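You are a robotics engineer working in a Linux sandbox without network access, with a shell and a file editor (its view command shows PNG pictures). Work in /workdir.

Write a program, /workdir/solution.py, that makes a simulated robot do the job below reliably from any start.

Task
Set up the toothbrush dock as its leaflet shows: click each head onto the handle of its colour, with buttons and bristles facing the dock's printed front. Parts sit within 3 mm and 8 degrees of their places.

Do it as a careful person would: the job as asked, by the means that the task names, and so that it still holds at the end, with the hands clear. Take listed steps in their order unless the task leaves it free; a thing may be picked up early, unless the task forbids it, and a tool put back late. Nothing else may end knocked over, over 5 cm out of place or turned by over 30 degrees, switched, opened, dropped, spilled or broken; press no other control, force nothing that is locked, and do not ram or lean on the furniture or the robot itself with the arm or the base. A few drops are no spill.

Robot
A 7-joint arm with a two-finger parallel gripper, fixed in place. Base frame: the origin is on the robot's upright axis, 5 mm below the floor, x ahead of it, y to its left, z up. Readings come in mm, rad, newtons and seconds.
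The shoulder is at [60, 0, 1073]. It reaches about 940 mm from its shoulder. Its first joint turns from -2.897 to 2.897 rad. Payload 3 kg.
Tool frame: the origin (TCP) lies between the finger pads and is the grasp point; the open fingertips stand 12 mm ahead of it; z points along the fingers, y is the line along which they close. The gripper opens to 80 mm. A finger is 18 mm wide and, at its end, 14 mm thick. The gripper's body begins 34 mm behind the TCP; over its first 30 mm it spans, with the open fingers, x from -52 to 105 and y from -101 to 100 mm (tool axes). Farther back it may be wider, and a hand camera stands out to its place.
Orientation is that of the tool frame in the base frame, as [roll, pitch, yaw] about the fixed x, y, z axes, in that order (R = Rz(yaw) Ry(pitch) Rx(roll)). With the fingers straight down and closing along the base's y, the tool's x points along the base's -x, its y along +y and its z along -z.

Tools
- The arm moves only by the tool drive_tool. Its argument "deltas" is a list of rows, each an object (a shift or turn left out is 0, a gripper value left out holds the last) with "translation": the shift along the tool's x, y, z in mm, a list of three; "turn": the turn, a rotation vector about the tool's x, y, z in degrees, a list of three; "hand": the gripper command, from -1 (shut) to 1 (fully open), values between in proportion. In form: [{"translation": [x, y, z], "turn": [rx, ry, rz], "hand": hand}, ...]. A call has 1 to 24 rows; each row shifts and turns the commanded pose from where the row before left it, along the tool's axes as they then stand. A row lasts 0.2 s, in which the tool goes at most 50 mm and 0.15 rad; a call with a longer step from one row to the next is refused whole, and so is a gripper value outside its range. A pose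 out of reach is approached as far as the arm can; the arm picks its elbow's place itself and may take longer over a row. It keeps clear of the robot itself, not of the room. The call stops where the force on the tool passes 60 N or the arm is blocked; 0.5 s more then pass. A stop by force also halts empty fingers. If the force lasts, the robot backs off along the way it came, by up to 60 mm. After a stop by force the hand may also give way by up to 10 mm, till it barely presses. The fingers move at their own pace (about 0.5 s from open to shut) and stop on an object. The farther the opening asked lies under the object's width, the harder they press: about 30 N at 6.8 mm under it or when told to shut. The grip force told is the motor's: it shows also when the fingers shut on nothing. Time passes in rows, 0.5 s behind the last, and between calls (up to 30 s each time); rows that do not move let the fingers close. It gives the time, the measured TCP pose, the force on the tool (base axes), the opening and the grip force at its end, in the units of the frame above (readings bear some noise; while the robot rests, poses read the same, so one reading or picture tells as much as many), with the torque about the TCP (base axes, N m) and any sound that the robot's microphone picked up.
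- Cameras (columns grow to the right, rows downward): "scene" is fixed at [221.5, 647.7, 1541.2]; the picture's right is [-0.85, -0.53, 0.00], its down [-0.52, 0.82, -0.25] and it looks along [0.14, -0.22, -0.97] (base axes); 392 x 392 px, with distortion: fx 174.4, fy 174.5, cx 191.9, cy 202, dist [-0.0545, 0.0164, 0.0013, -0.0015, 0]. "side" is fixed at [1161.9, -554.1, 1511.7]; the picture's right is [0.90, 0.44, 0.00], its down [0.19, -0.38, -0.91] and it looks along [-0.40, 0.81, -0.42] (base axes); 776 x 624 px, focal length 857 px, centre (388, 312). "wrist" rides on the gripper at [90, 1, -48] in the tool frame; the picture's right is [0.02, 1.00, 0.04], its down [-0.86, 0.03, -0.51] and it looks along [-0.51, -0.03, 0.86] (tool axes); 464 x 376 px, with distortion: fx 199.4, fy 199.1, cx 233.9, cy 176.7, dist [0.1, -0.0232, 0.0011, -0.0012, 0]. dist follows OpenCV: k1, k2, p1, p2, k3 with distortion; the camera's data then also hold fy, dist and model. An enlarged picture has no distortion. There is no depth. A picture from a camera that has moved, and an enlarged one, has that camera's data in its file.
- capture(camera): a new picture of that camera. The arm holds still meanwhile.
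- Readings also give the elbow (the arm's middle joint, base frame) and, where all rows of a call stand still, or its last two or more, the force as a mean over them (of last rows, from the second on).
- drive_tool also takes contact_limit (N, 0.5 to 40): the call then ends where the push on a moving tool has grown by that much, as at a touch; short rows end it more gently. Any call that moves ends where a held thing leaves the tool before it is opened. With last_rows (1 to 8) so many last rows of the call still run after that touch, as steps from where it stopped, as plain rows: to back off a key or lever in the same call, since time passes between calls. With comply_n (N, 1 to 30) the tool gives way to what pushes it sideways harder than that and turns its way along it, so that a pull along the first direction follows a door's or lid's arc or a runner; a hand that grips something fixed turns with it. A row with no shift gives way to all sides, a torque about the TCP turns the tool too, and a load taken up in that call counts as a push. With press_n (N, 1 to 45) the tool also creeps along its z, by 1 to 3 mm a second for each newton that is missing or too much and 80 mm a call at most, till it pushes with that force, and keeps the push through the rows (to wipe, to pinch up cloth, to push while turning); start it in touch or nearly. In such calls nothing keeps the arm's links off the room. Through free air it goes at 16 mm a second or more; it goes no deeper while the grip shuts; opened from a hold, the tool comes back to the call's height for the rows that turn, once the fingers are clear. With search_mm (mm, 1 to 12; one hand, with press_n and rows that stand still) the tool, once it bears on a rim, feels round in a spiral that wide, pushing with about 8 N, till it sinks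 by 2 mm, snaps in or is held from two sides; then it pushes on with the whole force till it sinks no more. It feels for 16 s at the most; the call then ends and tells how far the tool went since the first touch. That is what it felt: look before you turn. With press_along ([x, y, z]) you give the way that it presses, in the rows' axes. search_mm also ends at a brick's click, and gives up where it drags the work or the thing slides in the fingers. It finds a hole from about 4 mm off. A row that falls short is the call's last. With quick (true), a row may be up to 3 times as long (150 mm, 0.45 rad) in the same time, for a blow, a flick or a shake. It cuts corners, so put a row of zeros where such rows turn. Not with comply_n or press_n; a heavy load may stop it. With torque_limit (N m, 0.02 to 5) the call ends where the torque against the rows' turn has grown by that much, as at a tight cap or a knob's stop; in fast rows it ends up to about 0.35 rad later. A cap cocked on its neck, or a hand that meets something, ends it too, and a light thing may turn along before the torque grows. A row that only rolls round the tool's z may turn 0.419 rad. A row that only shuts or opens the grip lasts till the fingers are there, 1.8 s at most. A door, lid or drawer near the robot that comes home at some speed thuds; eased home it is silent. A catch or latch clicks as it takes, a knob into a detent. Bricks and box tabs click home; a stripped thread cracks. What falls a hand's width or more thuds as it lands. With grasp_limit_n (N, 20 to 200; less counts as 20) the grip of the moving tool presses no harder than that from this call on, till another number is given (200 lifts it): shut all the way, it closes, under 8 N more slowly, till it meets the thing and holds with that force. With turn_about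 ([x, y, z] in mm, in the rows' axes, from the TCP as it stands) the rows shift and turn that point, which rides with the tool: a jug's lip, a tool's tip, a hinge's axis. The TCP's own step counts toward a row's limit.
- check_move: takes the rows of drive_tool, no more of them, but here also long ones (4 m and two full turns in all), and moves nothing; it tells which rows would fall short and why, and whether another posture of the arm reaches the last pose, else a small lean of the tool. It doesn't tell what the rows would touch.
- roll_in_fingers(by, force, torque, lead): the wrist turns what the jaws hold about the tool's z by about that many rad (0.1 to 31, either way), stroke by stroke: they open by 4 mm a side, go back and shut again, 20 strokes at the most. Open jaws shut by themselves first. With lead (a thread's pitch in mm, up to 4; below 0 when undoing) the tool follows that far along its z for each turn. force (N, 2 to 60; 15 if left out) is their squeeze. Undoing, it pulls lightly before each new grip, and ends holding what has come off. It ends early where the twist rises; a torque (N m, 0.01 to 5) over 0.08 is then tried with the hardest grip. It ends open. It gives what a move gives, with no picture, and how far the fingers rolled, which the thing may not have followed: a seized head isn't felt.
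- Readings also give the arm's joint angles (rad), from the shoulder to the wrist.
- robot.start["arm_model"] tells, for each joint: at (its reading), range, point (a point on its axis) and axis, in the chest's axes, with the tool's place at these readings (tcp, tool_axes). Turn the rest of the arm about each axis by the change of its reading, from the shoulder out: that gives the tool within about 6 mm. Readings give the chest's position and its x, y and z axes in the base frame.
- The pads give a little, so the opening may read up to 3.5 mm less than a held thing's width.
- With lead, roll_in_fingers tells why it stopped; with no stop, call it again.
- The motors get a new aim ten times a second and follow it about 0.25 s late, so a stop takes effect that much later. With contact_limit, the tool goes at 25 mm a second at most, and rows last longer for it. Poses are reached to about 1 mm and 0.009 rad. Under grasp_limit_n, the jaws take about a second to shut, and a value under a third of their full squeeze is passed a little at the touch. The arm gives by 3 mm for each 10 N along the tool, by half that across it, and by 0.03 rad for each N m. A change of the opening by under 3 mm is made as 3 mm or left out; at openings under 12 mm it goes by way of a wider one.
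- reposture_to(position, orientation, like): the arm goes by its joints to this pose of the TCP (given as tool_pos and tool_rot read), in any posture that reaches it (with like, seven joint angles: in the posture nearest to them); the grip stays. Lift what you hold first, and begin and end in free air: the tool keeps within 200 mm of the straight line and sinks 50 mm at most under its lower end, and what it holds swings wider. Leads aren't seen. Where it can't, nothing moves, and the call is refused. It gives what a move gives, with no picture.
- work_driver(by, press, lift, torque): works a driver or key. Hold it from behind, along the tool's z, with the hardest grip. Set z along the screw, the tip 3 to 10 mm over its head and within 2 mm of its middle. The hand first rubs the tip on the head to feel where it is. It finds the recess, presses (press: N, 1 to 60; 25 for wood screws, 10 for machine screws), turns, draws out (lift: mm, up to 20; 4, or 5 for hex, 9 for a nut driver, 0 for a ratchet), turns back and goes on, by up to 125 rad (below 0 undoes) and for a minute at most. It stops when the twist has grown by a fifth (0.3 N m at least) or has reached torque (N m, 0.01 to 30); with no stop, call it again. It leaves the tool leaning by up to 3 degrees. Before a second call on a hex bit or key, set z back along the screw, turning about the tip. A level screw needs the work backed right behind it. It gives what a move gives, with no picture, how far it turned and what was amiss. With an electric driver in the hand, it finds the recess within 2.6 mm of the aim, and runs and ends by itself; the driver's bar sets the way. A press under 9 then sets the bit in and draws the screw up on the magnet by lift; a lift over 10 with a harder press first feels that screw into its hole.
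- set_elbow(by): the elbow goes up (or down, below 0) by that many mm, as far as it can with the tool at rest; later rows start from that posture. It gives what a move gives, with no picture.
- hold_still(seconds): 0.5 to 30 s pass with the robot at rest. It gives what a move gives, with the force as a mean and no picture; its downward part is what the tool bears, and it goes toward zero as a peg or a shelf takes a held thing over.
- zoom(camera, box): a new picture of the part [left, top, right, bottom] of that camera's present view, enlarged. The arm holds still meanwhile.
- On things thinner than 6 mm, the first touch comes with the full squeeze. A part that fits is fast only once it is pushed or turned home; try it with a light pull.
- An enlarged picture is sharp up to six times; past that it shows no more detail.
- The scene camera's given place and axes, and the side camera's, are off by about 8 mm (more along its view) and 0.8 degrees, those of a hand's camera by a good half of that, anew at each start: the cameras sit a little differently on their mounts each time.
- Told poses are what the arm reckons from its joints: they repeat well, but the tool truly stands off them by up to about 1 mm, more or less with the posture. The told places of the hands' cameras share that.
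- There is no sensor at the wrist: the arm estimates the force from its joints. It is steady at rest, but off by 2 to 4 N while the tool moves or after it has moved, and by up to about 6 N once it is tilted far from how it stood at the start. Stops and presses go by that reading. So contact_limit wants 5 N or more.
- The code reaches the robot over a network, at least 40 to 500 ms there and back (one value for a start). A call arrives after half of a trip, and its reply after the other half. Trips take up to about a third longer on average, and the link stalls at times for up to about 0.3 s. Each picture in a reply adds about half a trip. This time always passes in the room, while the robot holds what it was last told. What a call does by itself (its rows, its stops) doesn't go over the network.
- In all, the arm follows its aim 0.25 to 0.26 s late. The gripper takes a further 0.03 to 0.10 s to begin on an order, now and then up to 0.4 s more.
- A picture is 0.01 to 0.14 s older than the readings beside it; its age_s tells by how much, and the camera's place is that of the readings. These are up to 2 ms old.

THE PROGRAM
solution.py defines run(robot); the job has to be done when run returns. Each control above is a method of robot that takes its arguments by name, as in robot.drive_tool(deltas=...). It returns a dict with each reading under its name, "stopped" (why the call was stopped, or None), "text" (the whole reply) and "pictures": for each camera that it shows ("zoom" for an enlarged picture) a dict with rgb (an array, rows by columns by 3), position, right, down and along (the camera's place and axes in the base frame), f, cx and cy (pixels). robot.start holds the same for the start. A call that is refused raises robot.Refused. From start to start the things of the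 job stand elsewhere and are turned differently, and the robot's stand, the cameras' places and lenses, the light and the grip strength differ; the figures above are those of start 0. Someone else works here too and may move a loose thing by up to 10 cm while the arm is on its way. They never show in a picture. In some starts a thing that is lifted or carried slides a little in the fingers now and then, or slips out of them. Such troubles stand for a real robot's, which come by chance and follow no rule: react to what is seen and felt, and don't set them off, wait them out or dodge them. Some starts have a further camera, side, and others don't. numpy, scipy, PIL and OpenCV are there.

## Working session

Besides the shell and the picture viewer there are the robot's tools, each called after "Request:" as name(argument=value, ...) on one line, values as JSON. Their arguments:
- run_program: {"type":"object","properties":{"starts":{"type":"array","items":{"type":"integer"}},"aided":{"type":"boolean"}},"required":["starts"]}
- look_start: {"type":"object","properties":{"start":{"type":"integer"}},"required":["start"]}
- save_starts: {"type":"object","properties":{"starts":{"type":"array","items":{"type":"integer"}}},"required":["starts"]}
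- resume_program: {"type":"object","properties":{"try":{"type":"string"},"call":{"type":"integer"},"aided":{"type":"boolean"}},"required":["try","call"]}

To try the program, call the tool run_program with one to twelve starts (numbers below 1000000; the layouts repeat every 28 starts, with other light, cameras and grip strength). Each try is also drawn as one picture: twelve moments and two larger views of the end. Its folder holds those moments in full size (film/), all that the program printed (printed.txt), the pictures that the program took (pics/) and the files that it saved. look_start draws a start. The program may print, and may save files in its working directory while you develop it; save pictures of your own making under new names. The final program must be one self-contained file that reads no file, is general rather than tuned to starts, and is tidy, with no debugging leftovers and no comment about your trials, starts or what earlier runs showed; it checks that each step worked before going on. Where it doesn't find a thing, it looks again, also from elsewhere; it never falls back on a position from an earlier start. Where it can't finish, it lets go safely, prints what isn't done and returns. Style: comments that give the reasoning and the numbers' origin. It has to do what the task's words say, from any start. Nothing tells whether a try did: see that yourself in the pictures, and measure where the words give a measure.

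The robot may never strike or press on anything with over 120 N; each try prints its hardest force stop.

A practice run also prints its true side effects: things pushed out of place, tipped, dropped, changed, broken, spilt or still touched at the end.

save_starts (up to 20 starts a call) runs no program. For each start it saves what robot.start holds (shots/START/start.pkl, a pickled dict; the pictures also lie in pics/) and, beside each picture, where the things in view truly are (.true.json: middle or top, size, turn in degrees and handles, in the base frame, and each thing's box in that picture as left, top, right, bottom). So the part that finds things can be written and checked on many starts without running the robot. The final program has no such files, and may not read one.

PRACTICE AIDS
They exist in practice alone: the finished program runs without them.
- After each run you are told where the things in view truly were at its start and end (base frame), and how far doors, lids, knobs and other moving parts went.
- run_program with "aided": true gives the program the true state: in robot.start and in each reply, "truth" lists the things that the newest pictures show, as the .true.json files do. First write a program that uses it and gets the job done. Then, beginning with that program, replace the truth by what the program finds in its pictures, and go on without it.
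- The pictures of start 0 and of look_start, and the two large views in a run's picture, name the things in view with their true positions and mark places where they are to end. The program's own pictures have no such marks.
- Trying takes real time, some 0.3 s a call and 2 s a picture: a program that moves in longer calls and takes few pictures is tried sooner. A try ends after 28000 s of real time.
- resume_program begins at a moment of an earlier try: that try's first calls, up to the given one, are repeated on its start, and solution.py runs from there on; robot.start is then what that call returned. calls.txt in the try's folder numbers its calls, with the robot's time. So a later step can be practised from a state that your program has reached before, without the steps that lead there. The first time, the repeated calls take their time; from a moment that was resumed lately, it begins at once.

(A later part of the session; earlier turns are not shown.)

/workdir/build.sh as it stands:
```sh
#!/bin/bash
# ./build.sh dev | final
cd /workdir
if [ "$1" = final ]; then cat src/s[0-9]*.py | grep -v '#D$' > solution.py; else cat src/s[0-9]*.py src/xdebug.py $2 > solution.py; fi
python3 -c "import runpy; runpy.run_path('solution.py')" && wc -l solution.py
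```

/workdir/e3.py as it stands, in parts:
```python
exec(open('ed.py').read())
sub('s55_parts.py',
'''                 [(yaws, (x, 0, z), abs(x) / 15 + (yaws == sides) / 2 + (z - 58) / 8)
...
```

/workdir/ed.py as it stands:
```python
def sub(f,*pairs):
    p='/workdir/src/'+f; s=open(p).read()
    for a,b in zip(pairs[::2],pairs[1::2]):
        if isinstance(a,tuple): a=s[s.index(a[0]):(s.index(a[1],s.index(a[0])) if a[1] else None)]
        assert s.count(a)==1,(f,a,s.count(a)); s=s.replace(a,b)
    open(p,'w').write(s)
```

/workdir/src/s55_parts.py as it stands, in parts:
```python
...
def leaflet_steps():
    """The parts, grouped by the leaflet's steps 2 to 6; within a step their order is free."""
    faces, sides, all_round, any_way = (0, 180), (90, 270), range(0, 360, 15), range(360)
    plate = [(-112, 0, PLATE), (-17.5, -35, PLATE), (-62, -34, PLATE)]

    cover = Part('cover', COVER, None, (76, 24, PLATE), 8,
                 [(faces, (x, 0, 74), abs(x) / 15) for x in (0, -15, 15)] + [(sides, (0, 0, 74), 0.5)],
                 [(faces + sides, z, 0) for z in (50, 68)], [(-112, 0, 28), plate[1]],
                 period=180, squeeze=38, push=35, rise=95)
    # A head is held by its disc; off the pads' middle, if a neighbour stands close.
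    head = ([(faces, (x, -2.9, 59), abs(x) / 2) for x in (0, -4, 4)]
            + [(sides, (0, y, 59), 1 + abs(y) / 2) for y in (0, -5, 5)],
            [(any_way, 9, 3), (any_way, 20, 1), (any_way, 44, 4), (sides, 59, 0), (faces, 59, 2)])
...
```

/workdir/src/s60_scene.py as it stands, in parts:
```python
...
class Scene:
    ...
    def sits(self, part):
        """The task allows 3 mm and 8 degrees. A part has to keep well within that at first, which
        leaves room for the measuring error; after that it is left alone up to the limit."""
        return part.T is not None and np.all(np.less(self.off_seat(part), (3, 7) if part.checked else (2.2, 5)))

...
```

```bash
cd /workdir && cat src/s37_depth.py src/s50_plan.py; cat jd.py; cat fl.sh
```

```text
def relief(views, nearest=130, farthest=900):
    """Points in space for the edges and print of the first view, by matching the others to it.

    The views are sidesteps in several directions, so repeated print cannot match falsely
    in all of them. Plain surfaces give no points, but their borders do."""
    first, size = views[0], tuple(map(int, views[0].size))
    details = [view.rgb - cv2.GaussianBlur(view.rgb, (0, 0), 3) for view in views]
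    baseline = max(norm(view.eye - first.eye) for view in views)
    nearness = np.arange(1 / farthest, 1 / nearest, 1 / (first.f * baseline))    # a pixel a step
    cost = np.zeros((len(nearness), size[1], size[0]), np.float32)
    for view, detail in zip(views[1:], details[1:]):
        T = inverse(view.T) @ first.T
        for layer, near in zip(cost, nearness):
            H = view.matrix @ (T[:3, :3] + near * np.outer(T[:3, 3], UP)) @ np.linalg.inv(first.matrix)
            warped = cv2.warpPerspective(detail, H, size, flags=cv2.INTER_LINEAR | cv2.WARP_INVERSE_MAP)
            layer += cv2.blur(cv2.transform(cv2.absdiff(warped, details[0]), np.ones((1, 3))), (5, 5))
    best, least = cost.argmin(0), cost.min(0)
    cost[abs(np.arange(len(cost), dtype=np.int16)[:, None, None] - np.int16(best)) <= 4] = np.inf
    sure = (least < 0.7 * cost.min(0)) & (best > 0) & (best < len(cost) - 1)
    steps = cv2.filterSpeckles(np.int16(np.where(sure, best, -9)), -9, 40, 1)[0]
    v, u = np.nonzero(steps > 0)
    points = carry(first.T, np.c_[(np.c_[u, v] - first.centre) / first.f, np.ones(len(u))]
                   / nearness[steps[v, u], None])
    shared = sum(view.shows(points, []).astype(int) for view in views[1:]) >= len(views) - 2
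    return points[shared], first.rgb[v[shared], u[shared]]


def within(cloud, place, radius):
    """The points, with their colours, that lie this near a place as seen from above."""
    near = norm(cloud[0][:, :2] - place[:2]) < radius
    return cloud[0][near], cloud[1][near]


def apart(points, bodies, distance):
    """Which points lie at least this far from all the bodies."""
    cloud = np.concatenate([NOTHING, *(body.cloud() for body in bodies)])
    return cKDTree(cloud).query(points, distance_upper_bound=distance)[0] > distance


def crowds(points, radius, count):
    """The places, seen from above, where most points lie within about this radius."""
    points, places = thinned(points, 3), []
    while len(points) > 8 and len(places) < count:
        tree = cKDTree(points[:, :2])
        place = points[np.argmax(tree.query_ball_point(points[:, :2], radius, return_length=True)), :2]
        for _ in range(3):
            near = norm(points[:, :2] - place) <= 1.3 * radius
            place = points[near, :2].mean(0)
        places.append(place)
        points = points[~near]
    return places


def whiteness(part, views, others):
    """From 0 to 1: how white the views are where the part's front would show its white mark."""
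    marks = part.at(part.shape.front)
    values = [0.1] * max(len(marks), 1)    # a hidden front is likelier than one of plain plastic
    for view in views:
        uv = view.project(marks[view.shows(marks, [part, *others], 2)])[0]
        if len(uv):
            rgb = sample(view.rgb, uv[None])
            values.extend((np.minimum(rgb.min(2) / view.white, 1) * np.maximum(1 - tint(rgb, part.paint), 0))[0])
    return np.mean(values)


def haze(part, views, others):
    """The share of a clear part's surface that looks pale and even, as frosted plastic does."""
    points, values = part.cloud()[::9], [0]
    for view in views:
        uv = view.project(points[view.shows(points, others)])[0]
        if len(uv):
            rgb = sample(view.rgb, uv + np.array([(-1, 0), (1, 0), (0, -1), (0, 1)])[:, None])
            values.extend(pale(rgb[0]) & (rgb[0].max(1) > 0.45 * view.white) & (norm(np.ptp(rgb, axis=0)) < 18))
    return np.mean(values)


def likeness(part, views, others, within=0.8):
    """From 0 to 1: how well the views show the part at its pose."""
    if part.paint:
        return agreement(part, views, others, within)
    # Both sides of a clear wall show, so its edges are less sharp.
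    return agreement(part, views, others, max(within, 1.3)) * min(haze(part, views, others) / 0.75, 1)


def merit(part, views, others, within=0.8):
    """Likeness, with a say for the white mark, which alone may tell the front."""
    return likeness(part, views, others, within) * (0.9 + whiteness(part, views, others))


def best_fit(trials, views, others, spread, reach, frame=None, score=likeness, count=4):
    """(score, part) of the best fit that begins at one of the likeliest trials."""
    rank = merit if score is likeness else score
    trials = sorted(trials, key=lambda trial: -rank(trial, views, others, reach / 2))
    reaches = np.geomspace(reach, 0.7, 3 + int(reach / 3))
    best = max((fit(trial, views, others, spread, reaches, frame) for trial in trials[:count]),
               key=lambda found: rank(found, views, others))
    return score(best, views, others), best


def spun(part):
    """The part in all its turns about its own axis."""
    return [part.moved(part.T @ turn('z', yaw)) for yaw in range(0, part.period, 15)]


def climb(part, variants, views, others, spread):
    """(likeness, part) by fits from variants of the best match so far, since parallel edges make false peaks."""
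    best = (0.0, part)
    while True:
        found = best_fit(variants(best[1]), views, others, spread, 5, pose(best[1].middle()), count=6)
        if not max(best[0] + 0.02, 0.3) < found[0] < SURE + 0.05:
            return found if found[0] > best[0] - 0.05 else best
        best = found


def find_near(part, views, others):
    """(likeness, part) for an upright part that stands within about 25 mm, turned any way."""
    def variants(part):
        shifts = itertools.product(range(-12, 13, 6), repeat=2)
        trials = [trial for shift in shifts for trial in spun(part.moved(shifted(part.T, (*shift, 0))))]
        return sorted(trials, key=lambda trial: -agreement(trial, views[:1], others, 3))[:40]

    if part.period == 180:
        return climb(part, variants, views, others, (5, 5, 2, 0, 0, 0.2, 0))
    centred = fit(part, views, others, (8, 8, 2, 0, 0, 0, 0), (12, 8, 5))    # being round, its turn can wait
    return best_fit(spun(centred), views, others, (5, 5, 2, 0, 0, 0.2, 0), 5)


def find_tray(tray, feet, views, others):
    """(agreement, tray) near where it was, or such that two of these feet stand in its rings."""
    shifts = itertools.product(range(-16, 17, 8), range(-16, 17, 8), [0])
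    trials = [] if tray.T is None else [tray.moved(tray.T @ pose(shift)) for shift in shifts]
    for (a, b), (c, d) in itertools.product(itertools.combinations(feet, 2),
                                            itertools.permutations(RINGS * tray.scale, 2)):
        if abs(norm(b - a) - norm(d - c)) < 4:
            trials.append(tray.moved(standing(a, heading(b - a) - heading(d - c)) @ pose(-c)))
    if not trials:
        return 0.0, tray
    return best_fit(trials, views, others, (6, 6, 0.3, 0, 0, 0.05, 0), 6, score=agreement)


def unsunk(part, dock):
    """The part, raised if it lies deeper inside the counter or the dock than a rough match may."""
    points = dock.own(part.cloud()[::7])
    return part.moved(shifted(part.T, UP * max(np.percentile(floor_at(points) - points[:, 2], 93) - 6, 0)))


def plausible(score, part, others, dock):
    """A match counts for nothing if it takes up the room of something else."""
    free = np.mean(apart(part.cloud(), others, 2.5)) > 0.5 and (unsunk(part, dock).T - part.T)[2, 3] < 3
    return score * free, part


def suiting(part, cloud, others):
    """The cloud's points that have the part's colour and belong to nothing known."""
    points, colours = cloud
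    if part.paint:
        return points[(tint(colours[None], part.paint)[0] > 1) & apart(points, others, 5)]
    return points[pale(colours) & apart(points, others, 13)]    # a thing's depth spreads to the ground round it


def find_standing(part, cloud, views, others, dock):
    """(likeness, part) for the upright place that suits the part best."""
    points = suiting(part, cloud, others)
    radius, height = part.shape.high[0] * part.scale, part.shape.high[2]
    rise = (dock.own(points)[:, 2] - floor_at(dock.own(points))) / height
    low, high = (0.2, 1.4) if part.paint else (0.88, 1.15)    # of the clear cover, the top shows best
    best = (0.0, None) if part.T is None else best_fit(spun(part), views, others, (3, 3, 2, 0, 0, 0.2, 0), 4)
    for place in crowds(points[(rise > low) & (rise < high)], radius, 7):
        if best[0] > SURE:
            break
        foot = dock.own((*place, 0))
        foot[2] = floor_at(foot)
        found = find_near(part.moved(pose(dock.at(foot))), views, others)
        best = max(best, plausible(*found, others, dock), key=lambda found: found[0])
    return best


def find_fallen(part, cloud, views, others, dock):
    """(likeness, part) for the pose, lying or leaning, that suits the part best."""
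    points, loose = suiting(part, cloud, others), (6, 6, 6, 0.2, 0.2, 0.2, 0)
    rise = dock.own(points)[:, 2] - floor_at(dock.own(points))
    points = points[(rise > (-30 if part.paint else 19)) & (rise < 110)]
    heights = part.shape.points[part.shape.paint == (part.paint or 'clear'), 2] * part.scale
    centre = pose(UP * (heights.min() + heights.max()) / 2)

    def variants(part):
        """The outline says little about its roll, and about which end of a box is the top."""
        turns = [part.moved(part.T @ centre @ turn('y', flip) @ inverse(centre)) for flip in range(0, 360, 90)]
        shifts = itertools.product((0, -7, 7), (0, -7, 7), (0, -8, 8, -16, 16))
        trials = sum(map(spun, turns), [part.moved(part.T @ pose(shift)) for shift in shifts])
        return [unsunk(trial, dock) for trial in trials]

    best = (0.0, None)
    for place in crowds(points, np.ptp(heights) / 2, 5):
        crowd = points[norm(points[:, :2] - place) < 0.65 * np.ptp(heights)]
        middle = np.percentile(crowd, (5, 95), axis=0).mean(0)
        turns = itertools.product((0, 90) if part.period == 180 else [0], (0, 25, 50, 70, 90, 110), range(0, 360, 15))
        trials = [part.moved(pose(middle) @ turn('zyz', angles) @ inverse(centre)) for angles in turns]
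        if not part.paint:    # its points all lie on its upper edges
            top = np.percentile(crowd[:, 2], 85)
            trials = [trial.moved(shifted(trial.T, UP * (top - trial.corners()[:, 2].max()))) for trial in trials]
        trials = [unsunk(trial, dock) for trial in trials]
        found = best_fit(trials, views, others, loose, 10, pose(middle), agreement if part.paint else likeness, 8)[1]
        found = climb(found, variants, views, others, loose)
        best = max(best, plausible(*found, others, dock), key=lambda found: found[0])
        if best[0] > SURE:
            break
    return best


def toppled(cover, origin):
    """The cover with its open end, which hardly shows, where it most likely is: a falling
    cover lands on that end and topples over it."""
    other = cover.moved(cover.T @ cover.upending())
    return min(cover, other, key=lambda way: norm((way.T[:3, 3] - origin)[:2]) + way.T[2, 3])


def grip_score(part, views, others, within=0.8):
    """Agreement, with a say for the few edges across either end: only they tell slide and swing."""
    shape, score = part.shape, agreement(part, views, others, within)
    top = shape.points[:, 2] > 0.7 * shape.high[2]
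    for end in (top, ~top):
        met, total = tally(part, views, others, within, end & (abs(shape.along[:, 2]) < 0.7))
        score += 0.5 * (met - 0.6 * total) / (total + 8)    # an end that is hidden says nothing
    return score


def find_held(part, view, others, tool, slides, wobbly):
    """The part as it sits in the fingers, from where it is expected.

    One view hardly tells a slide from a swing round the pads. A part that hangs under them
    has no cause to swing, so a swing has to fit the picture much better to be believed."""
    pads = standing(carry(tool, PADS), heading(tool[:3, 1]) - 90)
    view = copy.copy(view)
    view.benefit = 0 if wobbly else 0.45    # broad sides, seen at a glancing angle, mirror what is behind
    best = (-1.0, part)
    # Ever wider searches, each with the gain that it has to bring and the score that ends the search.
    for swings, drops, reach, gain, enough in (([0], [0], 1, 0, 1.25),
                                               ([0], [0], 3, 0, 1.1),
                                               ([0], slides, 3, 0.12, 0.7),
                                               (range(-24, 25, 4), slides, 3, 0.35, 0)):
        free = wobbly or len(swings) > 1
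        spread = (0.7, 0.7, 1.2 if len(slides) > 1 else 0.4, 0.05 * free, 0.06 * free, 0.02, 0)
        trials = [part.moved(pads @ turn('xy', angles) @ pose(-drop * UP) @ inverse(pads) @ part.T)
                  for *angles, drop in itertools.product((-2.5, 0, 2.5) if free else [0], swings, drops)]
        score, found = best_fit(trials, [view], others, spread, reach, pads, grip_score)
        best = max(best, (score - gain, found), key=lambda found: found[0])
        if best[0] > enough:
            break
    return best[1]


# ----------------------------------------------------------------------------
# Planning: how to hold a part, and which way to take it
# ----------------------------------------------------------------------------

# The hand as boxes (low and high corner) in the tool's axes: the underside, the body, the
# box at its back, the camera with its bracket, the flange. From the told spans and pictures.
HAND = np.array([[(-21, -101, -44), (21, 101, -34)], [(-32, -101, -150), (32, 101, -44)],
                 [(-52, -17, -85), (-30, 17, -39)], [(30, -18, -85), (112, 18, -39)],
                 [(-46, -46, -215), (46, 46, -100)]])
PADS = np.array([0.0, 0.0, 3.0])    # the pads' middle, from the TCP
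TOUCH = 14.0    # N: well over the force reading's error, and harmless to any part
HOVER = 45.0    # this far over a grip the hand stops to look, and a part is out of any seat
NO_MOVE = (np.inf, None, None)    # a move is (cost, grip, place)
REGRIP = 2.0    # the cost of a second grip; passing something at 10 mm costs as much


def fingers(opening):
    """Boxes of both fingers: the tip with its pad, the shank, the root."""
    one = np.array([[(-9, 0, -6), (9, 15, 12)], [(-10, 8, -12), (10, 19, -6)],
                    [(-10, 8, -18), (10, 23, -12)], [(-11, 8, -34), (11, 26.5, -18)]])
    return np.r_[one + (0, opening / 2, 0), -(one + (0, opening / 2, 0)) * (1, 1, -1)]


def gap(boxes, points, most=25):
    """The least distance from points to boxes, counted up to `most`; under 0 for a point inside."""
    points = points[np.all((points > boxes.min((0, 1)) - most) & (points < boxes.max((0, 1)) + most), 1)]
    for a, b in boxes:
        over = abs(points - (a + b) / 2) - abs(b - a) / 2
        over = over[over.max(1) < most]
        most = np.min(norm(np.maximum(over, 0)) + np.minimum(over.max(1), 0), initial=most)
    return most


def lowest(boxes, T):
    """The height of each box's lowest corner."""
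    return T[2, 3] + np.minimum(boxes[:, 0] * T[2, :3], boxes[:, 1] * T[2, :3]).sum(1)


@dataclasses.dataclass(eq=False)
class Grip:
    approach: np.ndarray  # the hand's pose in the part's frame as the fingers close
    T: np.ndarray         # the same, once the pads have turned the part square
    width: float          # of the part, between the pads
    opening: float        # to come in with
    cost: float
    rough: bool = False   # good enough to set the part down on the flat, but not to seat it

    @property
    def rights(self):
        """Whether the part can be stood up with it; the hand may hang a little over the dock's edge."""
        return lowest(HAND, self.T).min() > -5 and lowest(fingers(self.opening), self.T).min() > 2


class Room:
    """What the hand has to keep clear of: the counter, known bodies and the clutter's points."""

    def __init__(self, arm, counter, bodies, clutter):
        self.arm, self.counter, self.clutter = arm, counter, clutter
        self.cloud = np.concatenate([body.cloud() for body in bodies])
        self.coarse = np.r_[self.cloud[::20], clutter]

    def plan_view(self, level):
        """A search tree of all that is known to stand higher than this level, seen from above."""
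        return cKDTree(self.cloud[self.cloud[:, 2] > level + 2, :2])

    def clearance(self, T, opening, load=(), rough=0):
        """Free mm round the hand and the boxes of what it holds, counted up to 25.

        rough: the height allowed for flat things on the counter, which are not mapped."""
        if any(shift_of(block, T, 150) < 50 for block in self.arm.blocks):
            return 0
        boxes, wrist = np.array([*HAND, *fingers(opening), *load]), self.arm.wrist(T)[0]
        lows = lowest(boxes, T)
        known, clutter = (points[(points[:, 2] > lows.min() - 25) & (abs(points[:, 0] - T[0, 3]) < 250)
                                 & (abs(points[:, 1] - T[1, 3]) < 250)] for points in (self.cloud, self.clutter))
        # The wrist's two joints make a lump of about 80 mm round their centre.
        unsure = min(gap(boxes, carry(inverse(T), clutter), 50),
                     np.min(norm(self.coarse - wrist), initial=wrist[2] - self.counter) - 80)
        return min(gap(boxes, carry(inverse(T), known)), unsure / 2,    # clutter is known less well
                   (lows.min() - self.counter - rough) * 2, (lows[:len(HAND)].min() - self.counter - 8) / 2)

    def risk(self, T, opening, rise=HOVER):
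        """The cost of bringing the hand straight down to T; infinite if it cannot be done."""
        spare = min(self.arm.spare(T), self.arm.spare(shifted(T, rise * UP)))
        clear = 25
        for height in (0, 20, 45, 80):
            if spare < 2 or clear < 2:
                return np.inf
            clear = min(clear, self.clearance(shifted(T, height * UP), opening))
        return 20 / clear + 10 / spare if clear >= 2 else np.inf

    def drawn_in(self, T, least=0):
        """T moved toward the robot by at least so many mm, and until it is within reach."""
        inward = unit((self.arm.shoulder - T[:3, 3]) * [1, 1, 0])
        pulls = (pull for pull in range(least, 300, 5) if self.arm.slack(shifted(T, inward * pull)) >= 0)
        return shifted(T, inward * next(pulls, least))

    def route(self, goal):
        """Poses that take the hand up, across and down to the goal, as low as is safe."""
        start, opening, load = self.arm.aim, self.arm.width, self.arm.load
        best = (np.inf, None)
        # Bowing toward the robot may take a part out over the floor, so that is the dearer way.
        for cost, rise, bow in sorted((rise + bow * (2 if load else 1), rise, bow)
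                                      for rise in range(0, 250, 20) for bow in (0, 50, 100)):
            if cost >= best[0]:
                break
            level = max(start[2, 3], goal[2, 3]) + rise
            one, other = (shifted(T, (level - T[2, 3]) * UP) for T in (start, goal))
            across = self.arm.between(one, other)
            poses = []
            for leg in (straight(start, one, 20), across, straight(other, goal, 20)):
                for k, T in enumerate(leg):
                    poses.append(self.drawn_in(T, min(bow, 20 * (k + 1), 20 * (len(leg) - 1 - k)) * (leg is across)))
                    # Straight up and down was checked when the grip was chosen.
                    if cost < best[0] and (leg is across or np.any(poses[-1] != T)):
                        cost += max(20 - self.clearance(poses[-1], opening, load, 25), 0) ** 3 / 10
                        cost += max(-self.arm.spare(poses[-1]), 0)
                poses.append(poses[-1])    # a pause, or the lagging arm would cut the corner
            best = min(best, (cost, poses), key=lambda way: way[0])
        return best[1]

    def options(self, grips, places, rise=HOVER):
        """(cost, grip) of the grips that are free with the part at one of these places, best first."""
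        costs = ((grip.cost + self.risk(T @ grip.approach, grip.opening, rise), grip) for T in places for grip in grips)
        return sorted((option for option in costs if option[0] < np.inf), key=lambda option: option[0])

    def best_move(self, options, places, rise=HOVER):
        best = NO_MOVE
        for (cost, grip), T in itertools.product(options, places):
            if cost + 1 < best[0]:    # no risk is much under 1
                move = (cost + self.risk(T @ grip.T, grip.opening, rise), grip, T)
                best = min(best, move, key=lambda move: move[0])
        return best

    def regrip(self, taking, giving, rests, best=NO_MOVE):
        """(cost, grip, rest) of a move to one of the rests from which one of the `giving` grips
        can take the part on, if that beats the best move so far."""
        for rest in rests if taking and giving else ():
            if best[0] < taking[0][0] + giving[0][0] + REGRIP + 2.5:
                break
            cost, grip, _ = self.best_move(taking[:12], [rest])
            if cost + giving[0][0] + REGRIP < best[0]:
                cost += REGRIP + self.best_move(giving[:8], [rest])[0]
                best = min(best, (cost, grip, rest), key=lambda move: move[0])
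        return best


# jd.py RUNGLOB : judge aided runs from the last truth of each thing, and list events
import sys,glob,pickle,re,numpy as np
S={'teal toothbrush handle':(-45,10,92,360),'pink toothbrush handle':(10,10,92,360),'clear brush cover':(76,24,61,180),'floss box':(62,-33,42,180),'toothpaste tube':(128,-22,76,180),'rinse cup':(-112,0,56,1),'teal brush head':(-45,8.8,175.3,360),'pink brush head':(10,8.8,175.3,360)}
for d in sorted(glob.glob(f'/workdir/runs/{sys.argv[1]}*'),key=lambda d:(d[:18],int(d.split('start')[1]))):
    try: D=pickle.load(open(d+'/data.pkl','rb'))
    except Exception as e: print(d,e); continue
    L={}
    for p in D['pics']:
        for t in p[4] or []:
            if 'centre' in t: L[t['name']]=t
    out=[]; w=[0,0]
    if 'toothbrush dock' in L:
      k=L['toothbrush dock']; s=k['size'][0]/310; a=np.radians(k['yaw']); R=np.array([[np.cos(a),-np.sin(a),0],[np.sin(a),np.cos(a),0],[0,0,1]])
      for n,(x,y,z,per) in S.items():
        t=L[n]; e=np.linalg.norm(t['centre']-(R@np.array([x,y,z])*s+[*k['centre'][:2],k['foot_top_z'][0]])); y=max(abs((t['yaw']-k['yaw']+per/2)%per-per/2),t['tilt'])
        w=np.maximum(w,[e,y])
        if e>2.5 or y>5: out.append(f'{n} {e:.1f} {y:.0f}')
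    log=open(d+'/log.txt').read().split('\n')
    print(d.split('/')[-1],'worst %.1f %.0f'%tuple(w),out[:3],'snaps',sum('snap' in l for l in log),log[-2].split()[0],open(d+'/printed.txt').read()[:70].replace('\n','|'))
    ev=[l for l in log if re.search('TROUBLE|MOVED|fallen!|!!|Error',l) and 'snap' not in l and 'so far' not in l[:28] and 'left the tool' not in l[:70]*('!!' in l)]
    for l in ev[:9]: print('    ',l[:int(sys.argv[2]) if len(sys.argv)>2 else 130])
for d in runs/$1*; do echo $d; grep -E "DROP|RESULT (FAIL|ok.*True|gone|letgo)|TROUBLE|fallen!|MOVED (yellow|clear|toothbrush|floss|toothpaste|rinse|pink brush|teal brush)| room |solution.py" $d/log.txt | grep -v "TROUBLE the held" | awk '$2=="MOVED" && $0!~/yellow|clear|dock|tray/ && $0~/ 0 tcp/ {next} {k=$0; sub(/^[0-9]+ /,"",k); if(k!=p)print; p=k}' | sed -E 's/ tcp.*//; s/MOVED ([a-z ]+) [0-9.]+ \[[^]]*\]/MOVED \1/; s/\.0+([] ])/\1/g; s/(yellow|brush|toothbrush|toothpaste) //g; s/a move ended early .stopped in //; s/RESULT //' | cut -c1-${2:-80} | head -${3:-60}; done
```

```bash
cd /workdir && sed -i 's/(3, 7) if part.checked else (2.2, 5)/(3, 7) if part.checked else (2.2, 4)/' src/s60_scene.py && python3 - <<'E'
exec(open('ed.py').read())
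sub('s55_parts.py','''    """The parts, grouped by the leaflet's steps 2 to 6; within a step their order is free."""
''','''    """The parts, grouped by the leaflet's steps 2 to 6; within a step their order is free.

    A firm grip slips least, so solid parts get the full one, and hollow ones less the softer they are."""
''')
E
./build.sh dev && grep -n "2.2, 4" solution.py
```

```text
2120 solution.py
1621:        return part.T is not None and np.all(np.less(self.off_seat(part), (3, 7) if part.checked else (2.2, 4)))
```

Request:
run_program(starts=[91,89,93,113,116,120,124,125], aided=true)

```text
start 91: the program ran to its end; ended at 932 s after 515 calls; force stops 0; side effects: none; picture: runs/033_start91/film.png
truly, at the start (base frame, mm): toothbrush dock middle [638.0, 204.0, 838.0], turned -58.0 degrees; teal toothbrush handle middle [447.0, 512.0, 887.0], turned 14.0 degrees; pink toothbrush handle middle [415.0, 561.0, 887.0], turned -82.0 degrees; yellow brush head middle [378.0, 412.0, 851.0], turned -149.0 degrees; yellow brush head middle [335.0, 482.0, 851.0], turned 6.0 degrees; clear brush cover middle [470.0, 454.0, 858.0], turned -47.0 degrees; floss box middle [439.0, 374.0, 841.0], turned 178.0 degrees; toothpaste tube middle [452.0, 340.0, 872.0], turned -8.0 degrees; rinse cup middle [525.0, 403.0, 854.0], turned 74.0 degrees; teal brush head middle [360.0, 507.0, 851.0], turned 126.0 degrees; pink brush head middle [358.0, 447.0, 851.0], turned -87.0 degrees; toothbrush tray middle [431.0, 453.0, 826.0], turned -57.0 degrees; scale tare button middle [543.0, 543.0, 835.0], slid to -0.0 (shut 0.0, open 2.0); sponge middle [364.0, 730.0, 833.0]; scale middle [591.0, 633.0, 825.0], turned -60.0 degrees; tumbler middle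 [692.0, 500.0, 863.0], turned -26.0 degrees
truly, at the end (base frame, mm): toothbrush dock middle [639.0, 204.0, 838.0], turned -58.0 degrees; teal toothbrush handle middle [623.0, 244.0, 902.0], turned -60.0 degrees; pink toothbrush handle middle [651.0, 201.0, 902.0], turned -58.0 degrees; yellow brush head middle [700.0, 146.0, 873.0], turned -60.0 degrees; yellow brush head middle [688.0, 165.0, 873.0], turned -58.0 degrees; clear brush cover middle [694.0, 157.0, 873.0], turned 122.0 degrees; floss box middle [644.0, 140.0, 855.0], turned 122.0 degrees; toothpaste tube middle [684.0, 93.0, 887.0], turned 123.0 degrees; rinse cup middle [583.0, 292.0, 868.0], turned 120.0 degrees; teal brush head middle [623.0, 244.0, 979.0], turned -58.0 degrees; pink brush head middle [651.0, 201.0, 979.0], turned -58.0 degrees; print key middle [799.0, 247.0, 861.0], slid to -0.0 (shut 0.0, open 2.0); next name key middle [797.0, 280.0, 861.0], slid to -0.0 (shut 0.0, open 2.0); printer power key middle [795.0, 314.0, 861.0], slid to -0.0 (shut 0.0, open 2.0); label printer middle [854.0, 266.0, 838.0], turned -87.0 degrees; teaspoon middle [689.0, 404.0, 823.0], turned 31.0 degrees
truly, parts that move: scale tare button slides from 0 (shut) to 2 (open) mm: -0 at the start, -0 to -0 on the way, -0 at the end; printer power key slides from 0 (shut) to 2 (open) mm: -0 at the start, -0 to -0 on the way, -0 at the end; next name key slides from 0 (shut) to 2 (open) mm: -0 at the start, -0 to -0 on the way, -0 at the end; print key slides from 0 (shut) to 2 (open) mm: -0 at the start, -0 to -0 on the way, -0 at the end; left drawer slides from 0 (shut) to 340 (open) mm: 0 at the start, 0 to 0 on the way, 0 at the end; thermometer key slides from 0 (shut) to 2 (open) mm: -0 at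 the start, -0 to -0 on the way, -0 at the end

start 89: the program ran to its end; ended at 3544 s after 1255 calls; force stops 0; side effects: dock spare on the floor; picture: runs/033_start89/film.png
truly, at the start (base frame, mm): toothbrush dock middle [664.0, 218.0, 841.0], turned -56.0 degrees; teal toothbrush handle middle [471.0, 558.0, 897.0], turned -99.0 degrees; pink toothbrush handle middle [426.0, 605.0, 897.0], turned -112.0 degrees; yellow brush head middle [326.0, 535.0, 856.0], turned 161.0 degrees; yellow brush head middle [356.0, 499.0, 856.0], turned -3.0 degrees; clear brush cover middle [493.0, 498.0, 864.0], turned -170.0 degrees; floss box middle [474.0, 397.0, 844.0], turned -77.0 degrees; toothpaste tube middle [510.0, 367.0, 880.0], turned -174.0 degrees; rinse cup middle [578.0, 432.0, 859.0], turned -125.0 degrees; teal brush head middle [405.0, 456.0, 856.0], turned -61.0 degrees; pink brush head middle [445.0, 429.0, 856.0], turned -136.0 degrees; toothbrush tray middle [465.0, 488.0, 827.0], turned -47.0 degrees
truly, at the end (base frame, mm): toothbrush dock middle [664.0, 218.0, 841.0], turned -56.0 degrees; teal toothbrush handle middle [471.0, 558.0, 897.0], turned -99.0 degrees; pink toothbrush handle middle [426.0, 605.0, 897.0], turned -112.0 degrees; yellow brush head middle [489.0, -129.0, 5.0], turned 31.0 degrees; yellow brush head middle [356.0, 499.0, 856.0], turned -3.0 degrees; clear brush cover middle [493.0, 498.0, 864.0], turned -170.0 degrees; floss box middle [474.0, 397.0, 844.0], turned -77.0 degrees; toothpaste tube middle [510.0, 367.0, 880.0], turned -174.0 degrees; rinse cup middle [578.0, 432.0, 859.0], turned -125.0 degrees; teal brush head middle [405.0, 456.0, 856.0], turned -61.0 degrees; pink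 brush head middle [445.0, 429.0, 856.0], turned -136.0 degrees
truly, parts that move: print key slides from 0 (shut) to 2 (open) mm: -0 at the start, -0 to -0 on the way, -0 at the end; next name key slides from 0 (shut) to 2 (open) mm: -0 at the start, -0 to -0 on the way, -0 at the end; printer power key slides from 0 (shut) to 2 (open) mm: -0 at the start, -0 to -0 on the way, -0 at the end; left drawer slides from 0 (shut) to 340 (open) mm: 0 at the start, 0 to 0 on the way, 0 at the end; tape cover turns from 0 (shut) to 115 (open) degrees: -0 at the start, -0 to -0 on the way, -0 at the end; scale tare button slides from 0 (shut) to 2 (open) mm: -0 at the start, -0 to -0 on the way, -0 at the end; thermometer key slides from 0 (shut) to 1 (open) mm: -0 at the start, -0 to -0 on the way, -0 at the end; soap dispenser pump slides from 0 (shut) to 13 (open) mm: -0 at the start, -0 to -0 on the way, -0 at the end
Stopped: the right yellow head was not found.
Not done: the right yellow head has not been seen in its place.
Not done: the left yellow head has not been seen in its place.
Not done: the cover has not been seen in its place.
Not done: the toothpaste tube has not been seen in its place.
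Not done: the floss box has not been seen in its place.
Not done: the cup has not been seen in its place.
Not done: the teal handle has not been seen in its place.
Not done: the pink handle has not been seen in its place.
Not done: the teal head has not been seen in its place.
Not done: the pink head has not been seen in its place.

start 93: the program ran to its end; ended at 889 s after 485 calls; force stops 0; side effects: none; picture: runs/033_start93/film.png
truly, at the start (base frame, mm): toothbrush dock middle [537.0, 546.0, 849.0], turned -31.0 degrees; teal toothbrush handle middle [211.0, 743.0, 904.0], turned -62.0 degrees; pink toothbrush handle middle [156.0, 776.0, 904.0], turned -96.0 degrees; yellow brush head middle [184.0, 613.0, 864.0], turned -103.0 degrees; yellow brush head middle [158.0, 669.0, 864.0], turned 16.0 degrees; clear brush cover middle [267.0, 717.0, 872.0], turned 152.0 degrees; floss box middle [247.0, 581.0, 852.0], turned 94.0 degrees; toothpaste tube middle [300.0, 571.0, 887.0], turned -52.0 degrees; rinse cup middle [320.0, 639.0, 867.0], turned 130.0 degrees; teal brush head middle [121.0, 697.0, 864.0], turned 158.0 degrees; pink brush head middle [185.0, 645.0, 864.0], turned -65.0 degrees
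truly, at the end (base frame, mm): toothbrush dock middle [537.0, 547.0, 849.0], turned -31.0 degrees; teal toothbrush handle middle [501.0, 578.0, 921.0], turned -31.0 degrees; pink toothbrush handle middle [550.0, 550.0, 921.0], turned -33.0 degrees; yellow brush head middle [606.0, 532.0, 889.0], turned -33.0 degrees; yellow brush head middle [627.0, 520.0, 889.0], turned -31.0 degrees; clear brush cover middle [618.0, 527.0, 888.0], turned -32.0 degrees; floss box middle [574.0, 484.0, 869.0], turned -30.0 degrees; toothpaste tube middle [639.0, 458.0, 904.0], turned 149.0 degrees; rinse cup middle [436.0, 606.0, 883.0], turned -151.0 degrees; teal brush head middle [501.0, 578.0, 1007.0], turned -31.0 degrees; pink brush head middle [550.0, 549.0, 1007.0], turned -30.0 degrees; print key middle [658.0, 686.0, 869.0], slid to -0.0 (shut 0.0, open 2.0); next name key middle [649.0, 719.0, 869.0], slid to -0.0 (shut 0.0, open 2.0); printer power key middle [640.0, 752.0, 869.0], slid to -0.0 (shut 0.0, open 2.0); teaspoon middle [534.0, 737.0, 833.0], turned 63.0 degrees; tumbler middle [472.0, 788.0, 870.0], turned -32.0 degrees
truly, parts that move: print key slides from 0 (shut) to 2 (open) mm: -0 at the start, -0 to -0 on the way, -0 at the end; next name key slides from 0 (shut) to 2 (open) mm: -0 at the start, -0 to -0 on the way, -0 at the end; left drawer slides from 0 (shut) to 340 (open) mm: 0 at the start, 0 to 0 on the way, 0 at the end; printer power key slides from 0 (shut) to 2 (open) mm: -0 at the start, -0 to -0 on the way, -0 at the end; scale tare button slides from 0 (shut) to 2 (open) mm: -0 at the start, -0 to -0 on the way, -0 at the end; soap dispenser pump slides from 0 (shut) to 13 (open) mm: -0 at the start, -0 to -0 on the way, -0 at the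 end; thermometer key slides from 0 (shut) to 1 (open) mm: -0 at the start, -0 to -0 on the way, -0 at the end; tape cover turns from 0 (shut) to 115 (open) degrees: -0 at the start, -0 to -0 on the way, -0 at the end

start 113: the program ran to its end; ended at 931 s after 519 calls; force stops 0; side effects: none; picture: runs/033_start113/film.png
truly, at the start (base frame, mm): toothbrush dock middle [474.0, 424.0, 837.0], turned -13.0 degrees; teal toothbrush handle middle [198.0, 689.0, 889.0], turned 141.0 degrees; pink toothbrush handle middle [142.0, 716.0, 889.0], turned -113.0 degrees; yellow brush head middle [79.0, 610.0, 851.0], turned -169.0 degrees; yellow brush head middle [208.0, 545.0, 851.0], turned -100.0 degrees; clear brush cover middle [250.0, 640.0, 859.0], turned -163.0 degrees; floss box middle [250.0, 535.0, 840.0], turned -69.0 degrees; toothpaste tube middle [297.0, 532.0, 873.0], turned -161.0 degrees; rinse cup middle [322.0, 607.0, 854.0], turned 73.0 degrees; teal brush head middle [157.0, 564.0, 851.0], turned -74.0 degrees; pink brush head middle [150.0, 614.0, 851.0], turned 33.0 degrees; toothbrush tray middle [215.0, 625.0, 824.0], turned -26.0 degrees; tumbler middle [430.0, 710.0, 861.0], turned -31.0 degrees; printer power key middle [579.0, 626.0, 858.0], slid to -0.0 (shut 0.0, open 2.0); next name key middle [607.0, 606.0, 858.0], slid to -0.0 (shut 0.0, open 2.0); teaspoon middle [507.0, 673.0, 821.0], turned 53.0 degrees
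truly, at the end (base frame, mm): toothbrush dock middle [475.0, 424.0, 837.0], turned -13.0 degrees; teal toothbrush handle middle [433.0, 444.0, 905.0], turned -16.0 degrees; pink toothbrush handle middle [486.0, 430.0, 905.0], turned -15.0 degrees; yellow brush head middle [565.0, 426.0, 875.0], turned -17.0 degrees; yellow brush head middle [542.0, 431.0, 875.0], turned -14.0 degrees; clear brush cover middle [554.0, 430.0, 874.0], turned 167.0 degrees; floss box middle [527.0, 378.0, 856.0], turned 166.0 degrees; toothpaste tube middle [594.0, 375.0, 889.0], turned -12.0 degrees; rinse cup middle [366.0, 449.0, 870.0], turned 31.0 degrees; teal brush head middle [432.0, 443.0, 989.0], turned -12.0 degrees; pink brush head middle [486.0, 430.0, 988.0], turned -12.0 degrees; print key middle [634.0, 586.0, 858.0], slid to -0.0 (shut 0.0, open 2.0); next name key middle [607.0, 606.0, 858.0], slid to -0.0 (shut 0.0, open 2.0); printer power key middle [579.0, 626.0, 858.0], slid to -0.0 (shut 0.0, open 2.0); label printer middle [654.0, 641.0, 836.0], turned -36.0 degrees; toothbrush dock leaflet middle [842.0, 213.0, 946.0], turned -34.0 degrees
truly, parts that move: printer power key slides from 0 (shut) to 2 (open) mm: -0 at the start, -0 to -0 on the way, -0 at the end; next name key slides from 0 (shut) to 2 (open) mm: -0 at the start, -0 to -0 on the way, -0 at the end; print key slides from 0 (shut) to 2 (open) mm: -0 at the start, -0 to -0 on the way, -0 at the end; left drawer slides from 0 (shut) to 340 (open) mm: 50.5 at the start, 50.5 to 50.5 on the way, 50.5 at the end; scale tare button slides from 0 (shut) to 2 (open) mm: -0 at the start, -0 to -0 on the way, -0 at the end; tape cover turns from 0 (shut) to 115 (open) degrees: -0 at the start, -0 to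 -0 on the way, -0 at the end; thermometer key slides from 0 (shut) to 1 (open) mm: -0 at the start, -0 to -0 on the way, -0 at the end

start 116: the program ran to its end; ended at 920 s after 538 calls; force stops 0; side effects: none; picture: runs/033_start116/film.png
truly, at the start (base frame, mm): toothbrush dock middle [682.0, 355.0, 851.0], turned -48.0 degrees; teal toothbrush handle middle [390.0, 670.0, 906.0], turned -55.0 degrees; pink toothbrush handle middle [343.0, 715.0, 906.0], turned -109.0 degrees; yellow brush head middle [344.0, 545.0, 866.0], turned -107.0 degrees; yellow brush head middle [303.0, 594.0, 866.0], turned 8.0 degrees; clear brush cover middle [428.0, 604.0, 874.0], turned 5.0 degrees; floss box middle [392.0, 500.0, 854.0], turned -113.0 degrees; toothpaste tube middle [438.0, 481.0, 889.0], turned -2.0 degrees; rinse cup middle [493.0, 544.0, 869.0], turned 47.0 degrees; teal brush head middle [270.0, 635.0, 866.0], turned 153.0 degrees; pink brush head middle [319.0, 567.0, 866.0], turned -80.0 degrees
truly, at the end (base frame, mm): toothbrush dock middle [682.0, 355.0, 851.0], turned -48.0 degrees; teal toothbrush handle middle [658.0, 396.0, 923.0], turned -49.0 degrees; pink toothbrush handle middle [696.0, 353.0, 923.0], turned -49.0 degrees; yellow brush head middle [745.0, 321.0, 891.0], turned -50.0 degrees; yellow brush head middle [762.0, 303.0, 891.0], turned -49.0 degrees; clear brush cover middle [755.0, 313.0, 891.0], turned 132.0 degrees; floss box middle [701.0, 284.0, 871.0], turned -48.0 degrees; toothpaste tube middle [756.0, 241.0, 906.0], turned 133.0 degrees; rinse cup middle [603.0, 441.0, 885.0], turned -41.0 degrees; teal brush head middle [657.0, 396.0, 1010.0], turned -48.0 degrees; pink brush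 head middle [696.0, 353.0, 1010.0], turned -46.0 degrees; print key middle [796.0, 455.0, 871.0], slid to -0.0 (shut 0.0, open 2.0); next name key middle [782.0, 487.0, 871.0], slid to -0.0 (shut 0.0, open 2.0); printer power key middle [769.0, 518.0, 871.0], slid to -0.0 (shut 0.0, open 2.0); label printer middle [841.0, 492.0, 849.0], turned -67.0 degrees; tape cover middle [874.0, 525.0, 871.0], turned to -0.0 degrees (shut 0.0, open 115.0)
truly, parts that move: print key slides from 0 (shut) to 2 (open) mm: -0 at the start, -0 to -0 on the way, -0 at the end; next name key slides from 0 (shut) to 2 (open) mm: -0 at the start, -0 to -0 on the way, -0 at the end; printer power key slides from 0 (shut) to 2 (open) mm: -0 at the start, -0 to -0 on the way, -0 at the end; left drawer slides from 0 (shut) to 340 (open) mm: 0 at the start, 0 to 0 on the way, 0 at the end; tape cover turns from 0 (shut) to 115 (open) degrees: -0 at the start, -0 to -0 on the way, -0 at the end; scale tare button slides from 0 (shut) to 2 (open) mm: -0 at the start, -0 to -0 on the way, -0 at the end; thermometer key slides from 0 (shut) to 2 (open) mm: -0 at the start, -0 to -0 on the way, -0 at the end

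start 120: the program ran to its end; ended at 892 s after 532 calls; force stops 0; side effects: none; picture: runs/033_start120/film.png
truly, at the start (base frame, mm): toothbrush dock middle [671.0, 310.0, 845.0], turned -52.0 degrees; teal toothbrush handle middle [435.0, 609.0, 895.0], turned -90.0 degrees; pink toothbrush handle middle [391.0, 649.0, 895.0], turned -149.0 degrees; yellow brush head middle [399.0, 502.0, 858.0], turned -122.0 degrees; yellow brush head middle [361.0, 563.0, 858.0], turned 17.0 degrees; clear brush cover middle [481.0, 556.0, 865.0], turned 57.0 degrees; floss box middle [456.0, 484.0, 847.0], turned 138.0 degrees; toothpaste tube middle [483.0, 440.0, 879.0], turned -9.0 degrees; rinse cup middle [530.0, 497.0, 861.0], turned 121.0 degrees; teal brush head middle [380.0, 528.0, 858.0], turned -74.0 degrees; pink brush head middle [342.0, 585.0, 858.0], turned 163.0 degrees
truly, at the end (base frame, mm): toothbrush dock middle [671.0, 310.0, 845.0], turned -52.0 degrees; teal toothbrush handle middle [652.0, 349.0, 910.0], turned -54.0 degrees; pink toothbrush handle middle [683.0, 308.0, 910.0], turned -56.0 degrees; yellow brush head middle [738.0, 257.0, 881.0], turned -54.0 degrees; yellow brush head middle [724.0, 275.0, 881.0], turned -53.0 degrees; clear brush cover middle [733.0, 267.0, 880.0], turned 128.0 degrees; floss box middle [681.0, 244.0, 862.0], turned 128.0 degrees; toothpaste tube middle [727.0, 201.0, 895.0], turned -52.0 degrees; rinse cup middle [606.0, 394.0, 876.0], turned -131.0 degrees; teal brush head middle [652.0, 349.0, 988.0], turned -52.0 degrees; pink brush head middle [683.0, 307.0, 988.0], turned -52.0 degrees; printer power key middle [869.0, 420.0, 867.0], slid to -0.0 (shut 0.0, open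 2.0); next name key middle [892.0, 395.0, 867.0], slid to -0.0 (shut 0.0, open 2.0); print key middle [915.0, 369.0, 867.0], slid to -0.0 (shut 0.0, open 2.0); tumbler middle [733.0, 566.0, 866.0], turned -73.0 degrees; teaspoon middle [795.0, 494.0, 830.0], turned 64.0 degrees
truly, parts that move: scale tare button slides from 0 (shut) to 2 (open) mm: -0 at the start, -0 to -0 on the way, -0 at the end; print key slides from 0 (shut) to 2 (open) mm: -0 at the start, -0 to -0 on the way, -0 at the end; left drawer slides from 0 (shut) to 340 (open) mm: 0 at the start, 0 to 0 on the way, 0 at the end; printer power key slides from 0 (shut) to 2 (open) mm: -0 at the start, -0 to -0 on the way, -0 at the end; next name key slides from 0 (shut) to 2 (open) mm: -0 at the start, -0 to -0 on the way, -0 at the end

start 124: the program ran to its end; ended at 755 s after 454 calls; force stops 0; side effects: none; picture: runs/033_start124/film.png
truly, at the start (base frame, mm): toothbrush dock middle [687.0, 283.0, 838.0], turned -40.0 degrees; teal toothbrush handle middle [471.0, 657.0, 888.0], turned -57.0 degrees; pink toothbrush handle middle [433.0, 704.0, 888.0], turned -99.0 degrees; yellow brush head middle [370.0, 648.0, 851.0], turned 166.0 degrees; yellow brush head middle [415.0, 587.0, 851.0], turned -76.0 degrees; clear brush cover middle [511.0, 603.0, 859.0], turned 108.0 degrees; floss box middle [454.0, 513.0, 840.0], turned 121.0 degrees; toothpaste tube middle [491.0, 480.0, 873.0], turned 24.0 degrees; rinse cup middle [539.0, 524.0, 854.0], turned -42.0 degrees; teal brush head middle [383.0, 622.0, 851.0], turned 26.0 degrees; pink brush head middle [431.0, 562.0, 851.0], turned -121.0 degrees; toothbrush tray middle [459.0, 594.0, 825.0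], turned -51.0 degrees
truly, at the end (base frame, mm): toothbrush dock middle [687.0, 283.0, 838.0], turned -40.0 degrees; teal toothbrush handle middle [659.0, 318.0, 904.0], turned -39.0 degrees; pink toothbrush handle middle [700.0, 283.0, 904.0], turned -40.0 degrees; yellow brush head middle [765.0, 245.0, 874.0], turned -41.0 degrees; yellow brush head middle [748.0, 260.0, 874.0], turned -38.0 degrees; clear brush cover middle [758.0, 253.0, 874.0], turned -40.0 degrees; floss box middle [712.0, 220.0, 856.0], turned 140.0 degrees; toothpaste tube middle [767.0, 188.0, 888.0], turned 140.0 degrees; rinse cup middle [604.0, 352.0, 869.0], turned -37.0 degrees; teal brush head middle [659.0, 317.0, 984.0], turned -39.0 degrees; pink brush head middle [700.0, 283.0, 984.0], turned -38.0 degrees; next name key middle [850.0, 373.0, 860.0], slid to -0.0 (shut 0.0, open 2.0); print key middle [871.0, 346.0, 860.0], slid to -0.0 (shut 0.0, open 2.0); printer power key middle [830.0, 400.0, 860.0], slid to -0.0 (shut 0.0, open 2.0); label printer middle [906.0, 393.0, 837.0], turned -53.0 degrees; tape cover middle [929.0, 433.0, 859.0], turned to -0.0 degrees (shut 0.0, open 115.0)
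truly, parts that move: print key slides from 0 (shut) to 2 (open) mm: -0 at the start, -0 to -0 on the way, -0 at the end; next name key slides from 0 (shut) to 2 (open) mm: -0 at the start, -0 to -0 on the way, -0 at the end; printer power key slides from 0 (shut) to 2 (open) mm: -0 at the start, -0 to -0 on the way, -0 at the end; left drawer slides from 0 (shut) to 340 (open) mm: 0 at the start, 0 to 0 on the way, 0 at the end; scale tare button slides from 0 (shut) to 2 (open) mm: -0 at the start, -0 to -0 on the way, -0 at the end; tape cover turns from 0 (shut) to 115 (open) degrees: -0 at the start, -0 to -0 on the way, -0 at the end

start 125: the program ran to its end; ended at 827 s after 498 calls; force stops 1, the hardest at 60 N; side effects: none; picture: runs/033_start125/film.png
truly, at the start (base frame, mm): toothbrush dock middle [662.0, 174.0, 844.0], turned -42.0 degrees; teal toothbrush handle middle [482.0, 542.0, 901.0], turned 105.0 degrees; pink toothbrush handle middle [442.0, 597.0, 901.0], turned -165.0 degrees; yellow brush head middle [334.0, 550.0, 859.0], turned 180.0 degrees; yellow brush head middle [426.0, 451.0, 859.0], turned -139.0 degrees; clear brush cover middle [503.0, 473.0, 868.0], turned 10.0 degrees; floss box middle [444.0, 376.0, 847.0], turned -42.0 degrees; toothpaste tube middle [496.0, 346.0, 884.0], turned 99.0 degrees; rinse cup middle [543.0, 404.0, 863.0], turned -163.0 degrees; teal brush head middle [393.0, 480.0, 859.0], turned -67.0 degrees; pink brush head middle [354.0, 495.0, 859.0], turned -10.0 degrees; toothbrush tray middle [466.0, 474.0, 830.0], turned -54.0 degrees
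truly, at the end (base frame, mm): toothbrush dock middle [663.0, 174.0, 844.0], turned -42.0 degrees; teal toothbrush handle middle [634.0, 213.0, 918.0], turned -40.0 degrees; pink toothbrush handle middle [678.0, 174.0, 918.0], turned -39.0 degrees; yellow brush head middle [749.0, 129.0, 885.0], turned -42.0 degrees; yellow brush head middle [730.0, 146.0, 885.0], turned -41.0 degrees; clear brush cover middle [741.0, 138.0, 885.0], turned 138.0 degrees; floss box middle [689.0, 103.0, 865.0], turned -42.0 degrees; toothpaste tube middle [749.0, 65.0, 901.0], turned -42.0 degrees; rinse cup middle [575.0, 253.0, 880.0], turned -174.0 degrees; teal brush head middle [633.0, 212.0, 1007.0], turned -40.0 degrees; pink brush head middle [677.0, 174.0, 1007.0], turned -40.0 degrees; printer power key middle [895.0, 269.0, 864.0], slid to -0.0 (shut 0.0, open 2.0); next name key middle [918.0, 244.0, 864.0], slid to -0.0 (shut 0.0, open 2.0); print key middle [940.0, 219.0, 864.0], slid to -0.0 (shut 0.0, open 2.0); teaspoon middle [802.0, 381.0, 826.0], turned -6.0 degrees; toothbrush dock leaflet middle [933.0, -132.0, 952.0], turned -50.0 degrees
truly, parts that move: printer power key slides from 0 (shut) to 2 (open) mm: -0 at the start, -0 to -0 on the way, -0 at the end; next name key slides from 0 (shut) to 2 (open) mm: -0 at the start, -0 to -0 on the way, -0 at the end; left drawer slides from 0 (shut) to 340 (open) mm: 42.2 at the start, 42.2 to 42.2 on the way, 42.2 at the end; print key slides from 0 (shut) to 2 (open) mm: -0 at the start, -0 to -0 on the way, -0 at the end; scale tare button slides from 0 (shut) to 2 (open) mm: -0 at the start, -0 to -0 on the way, -0 at the end
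```

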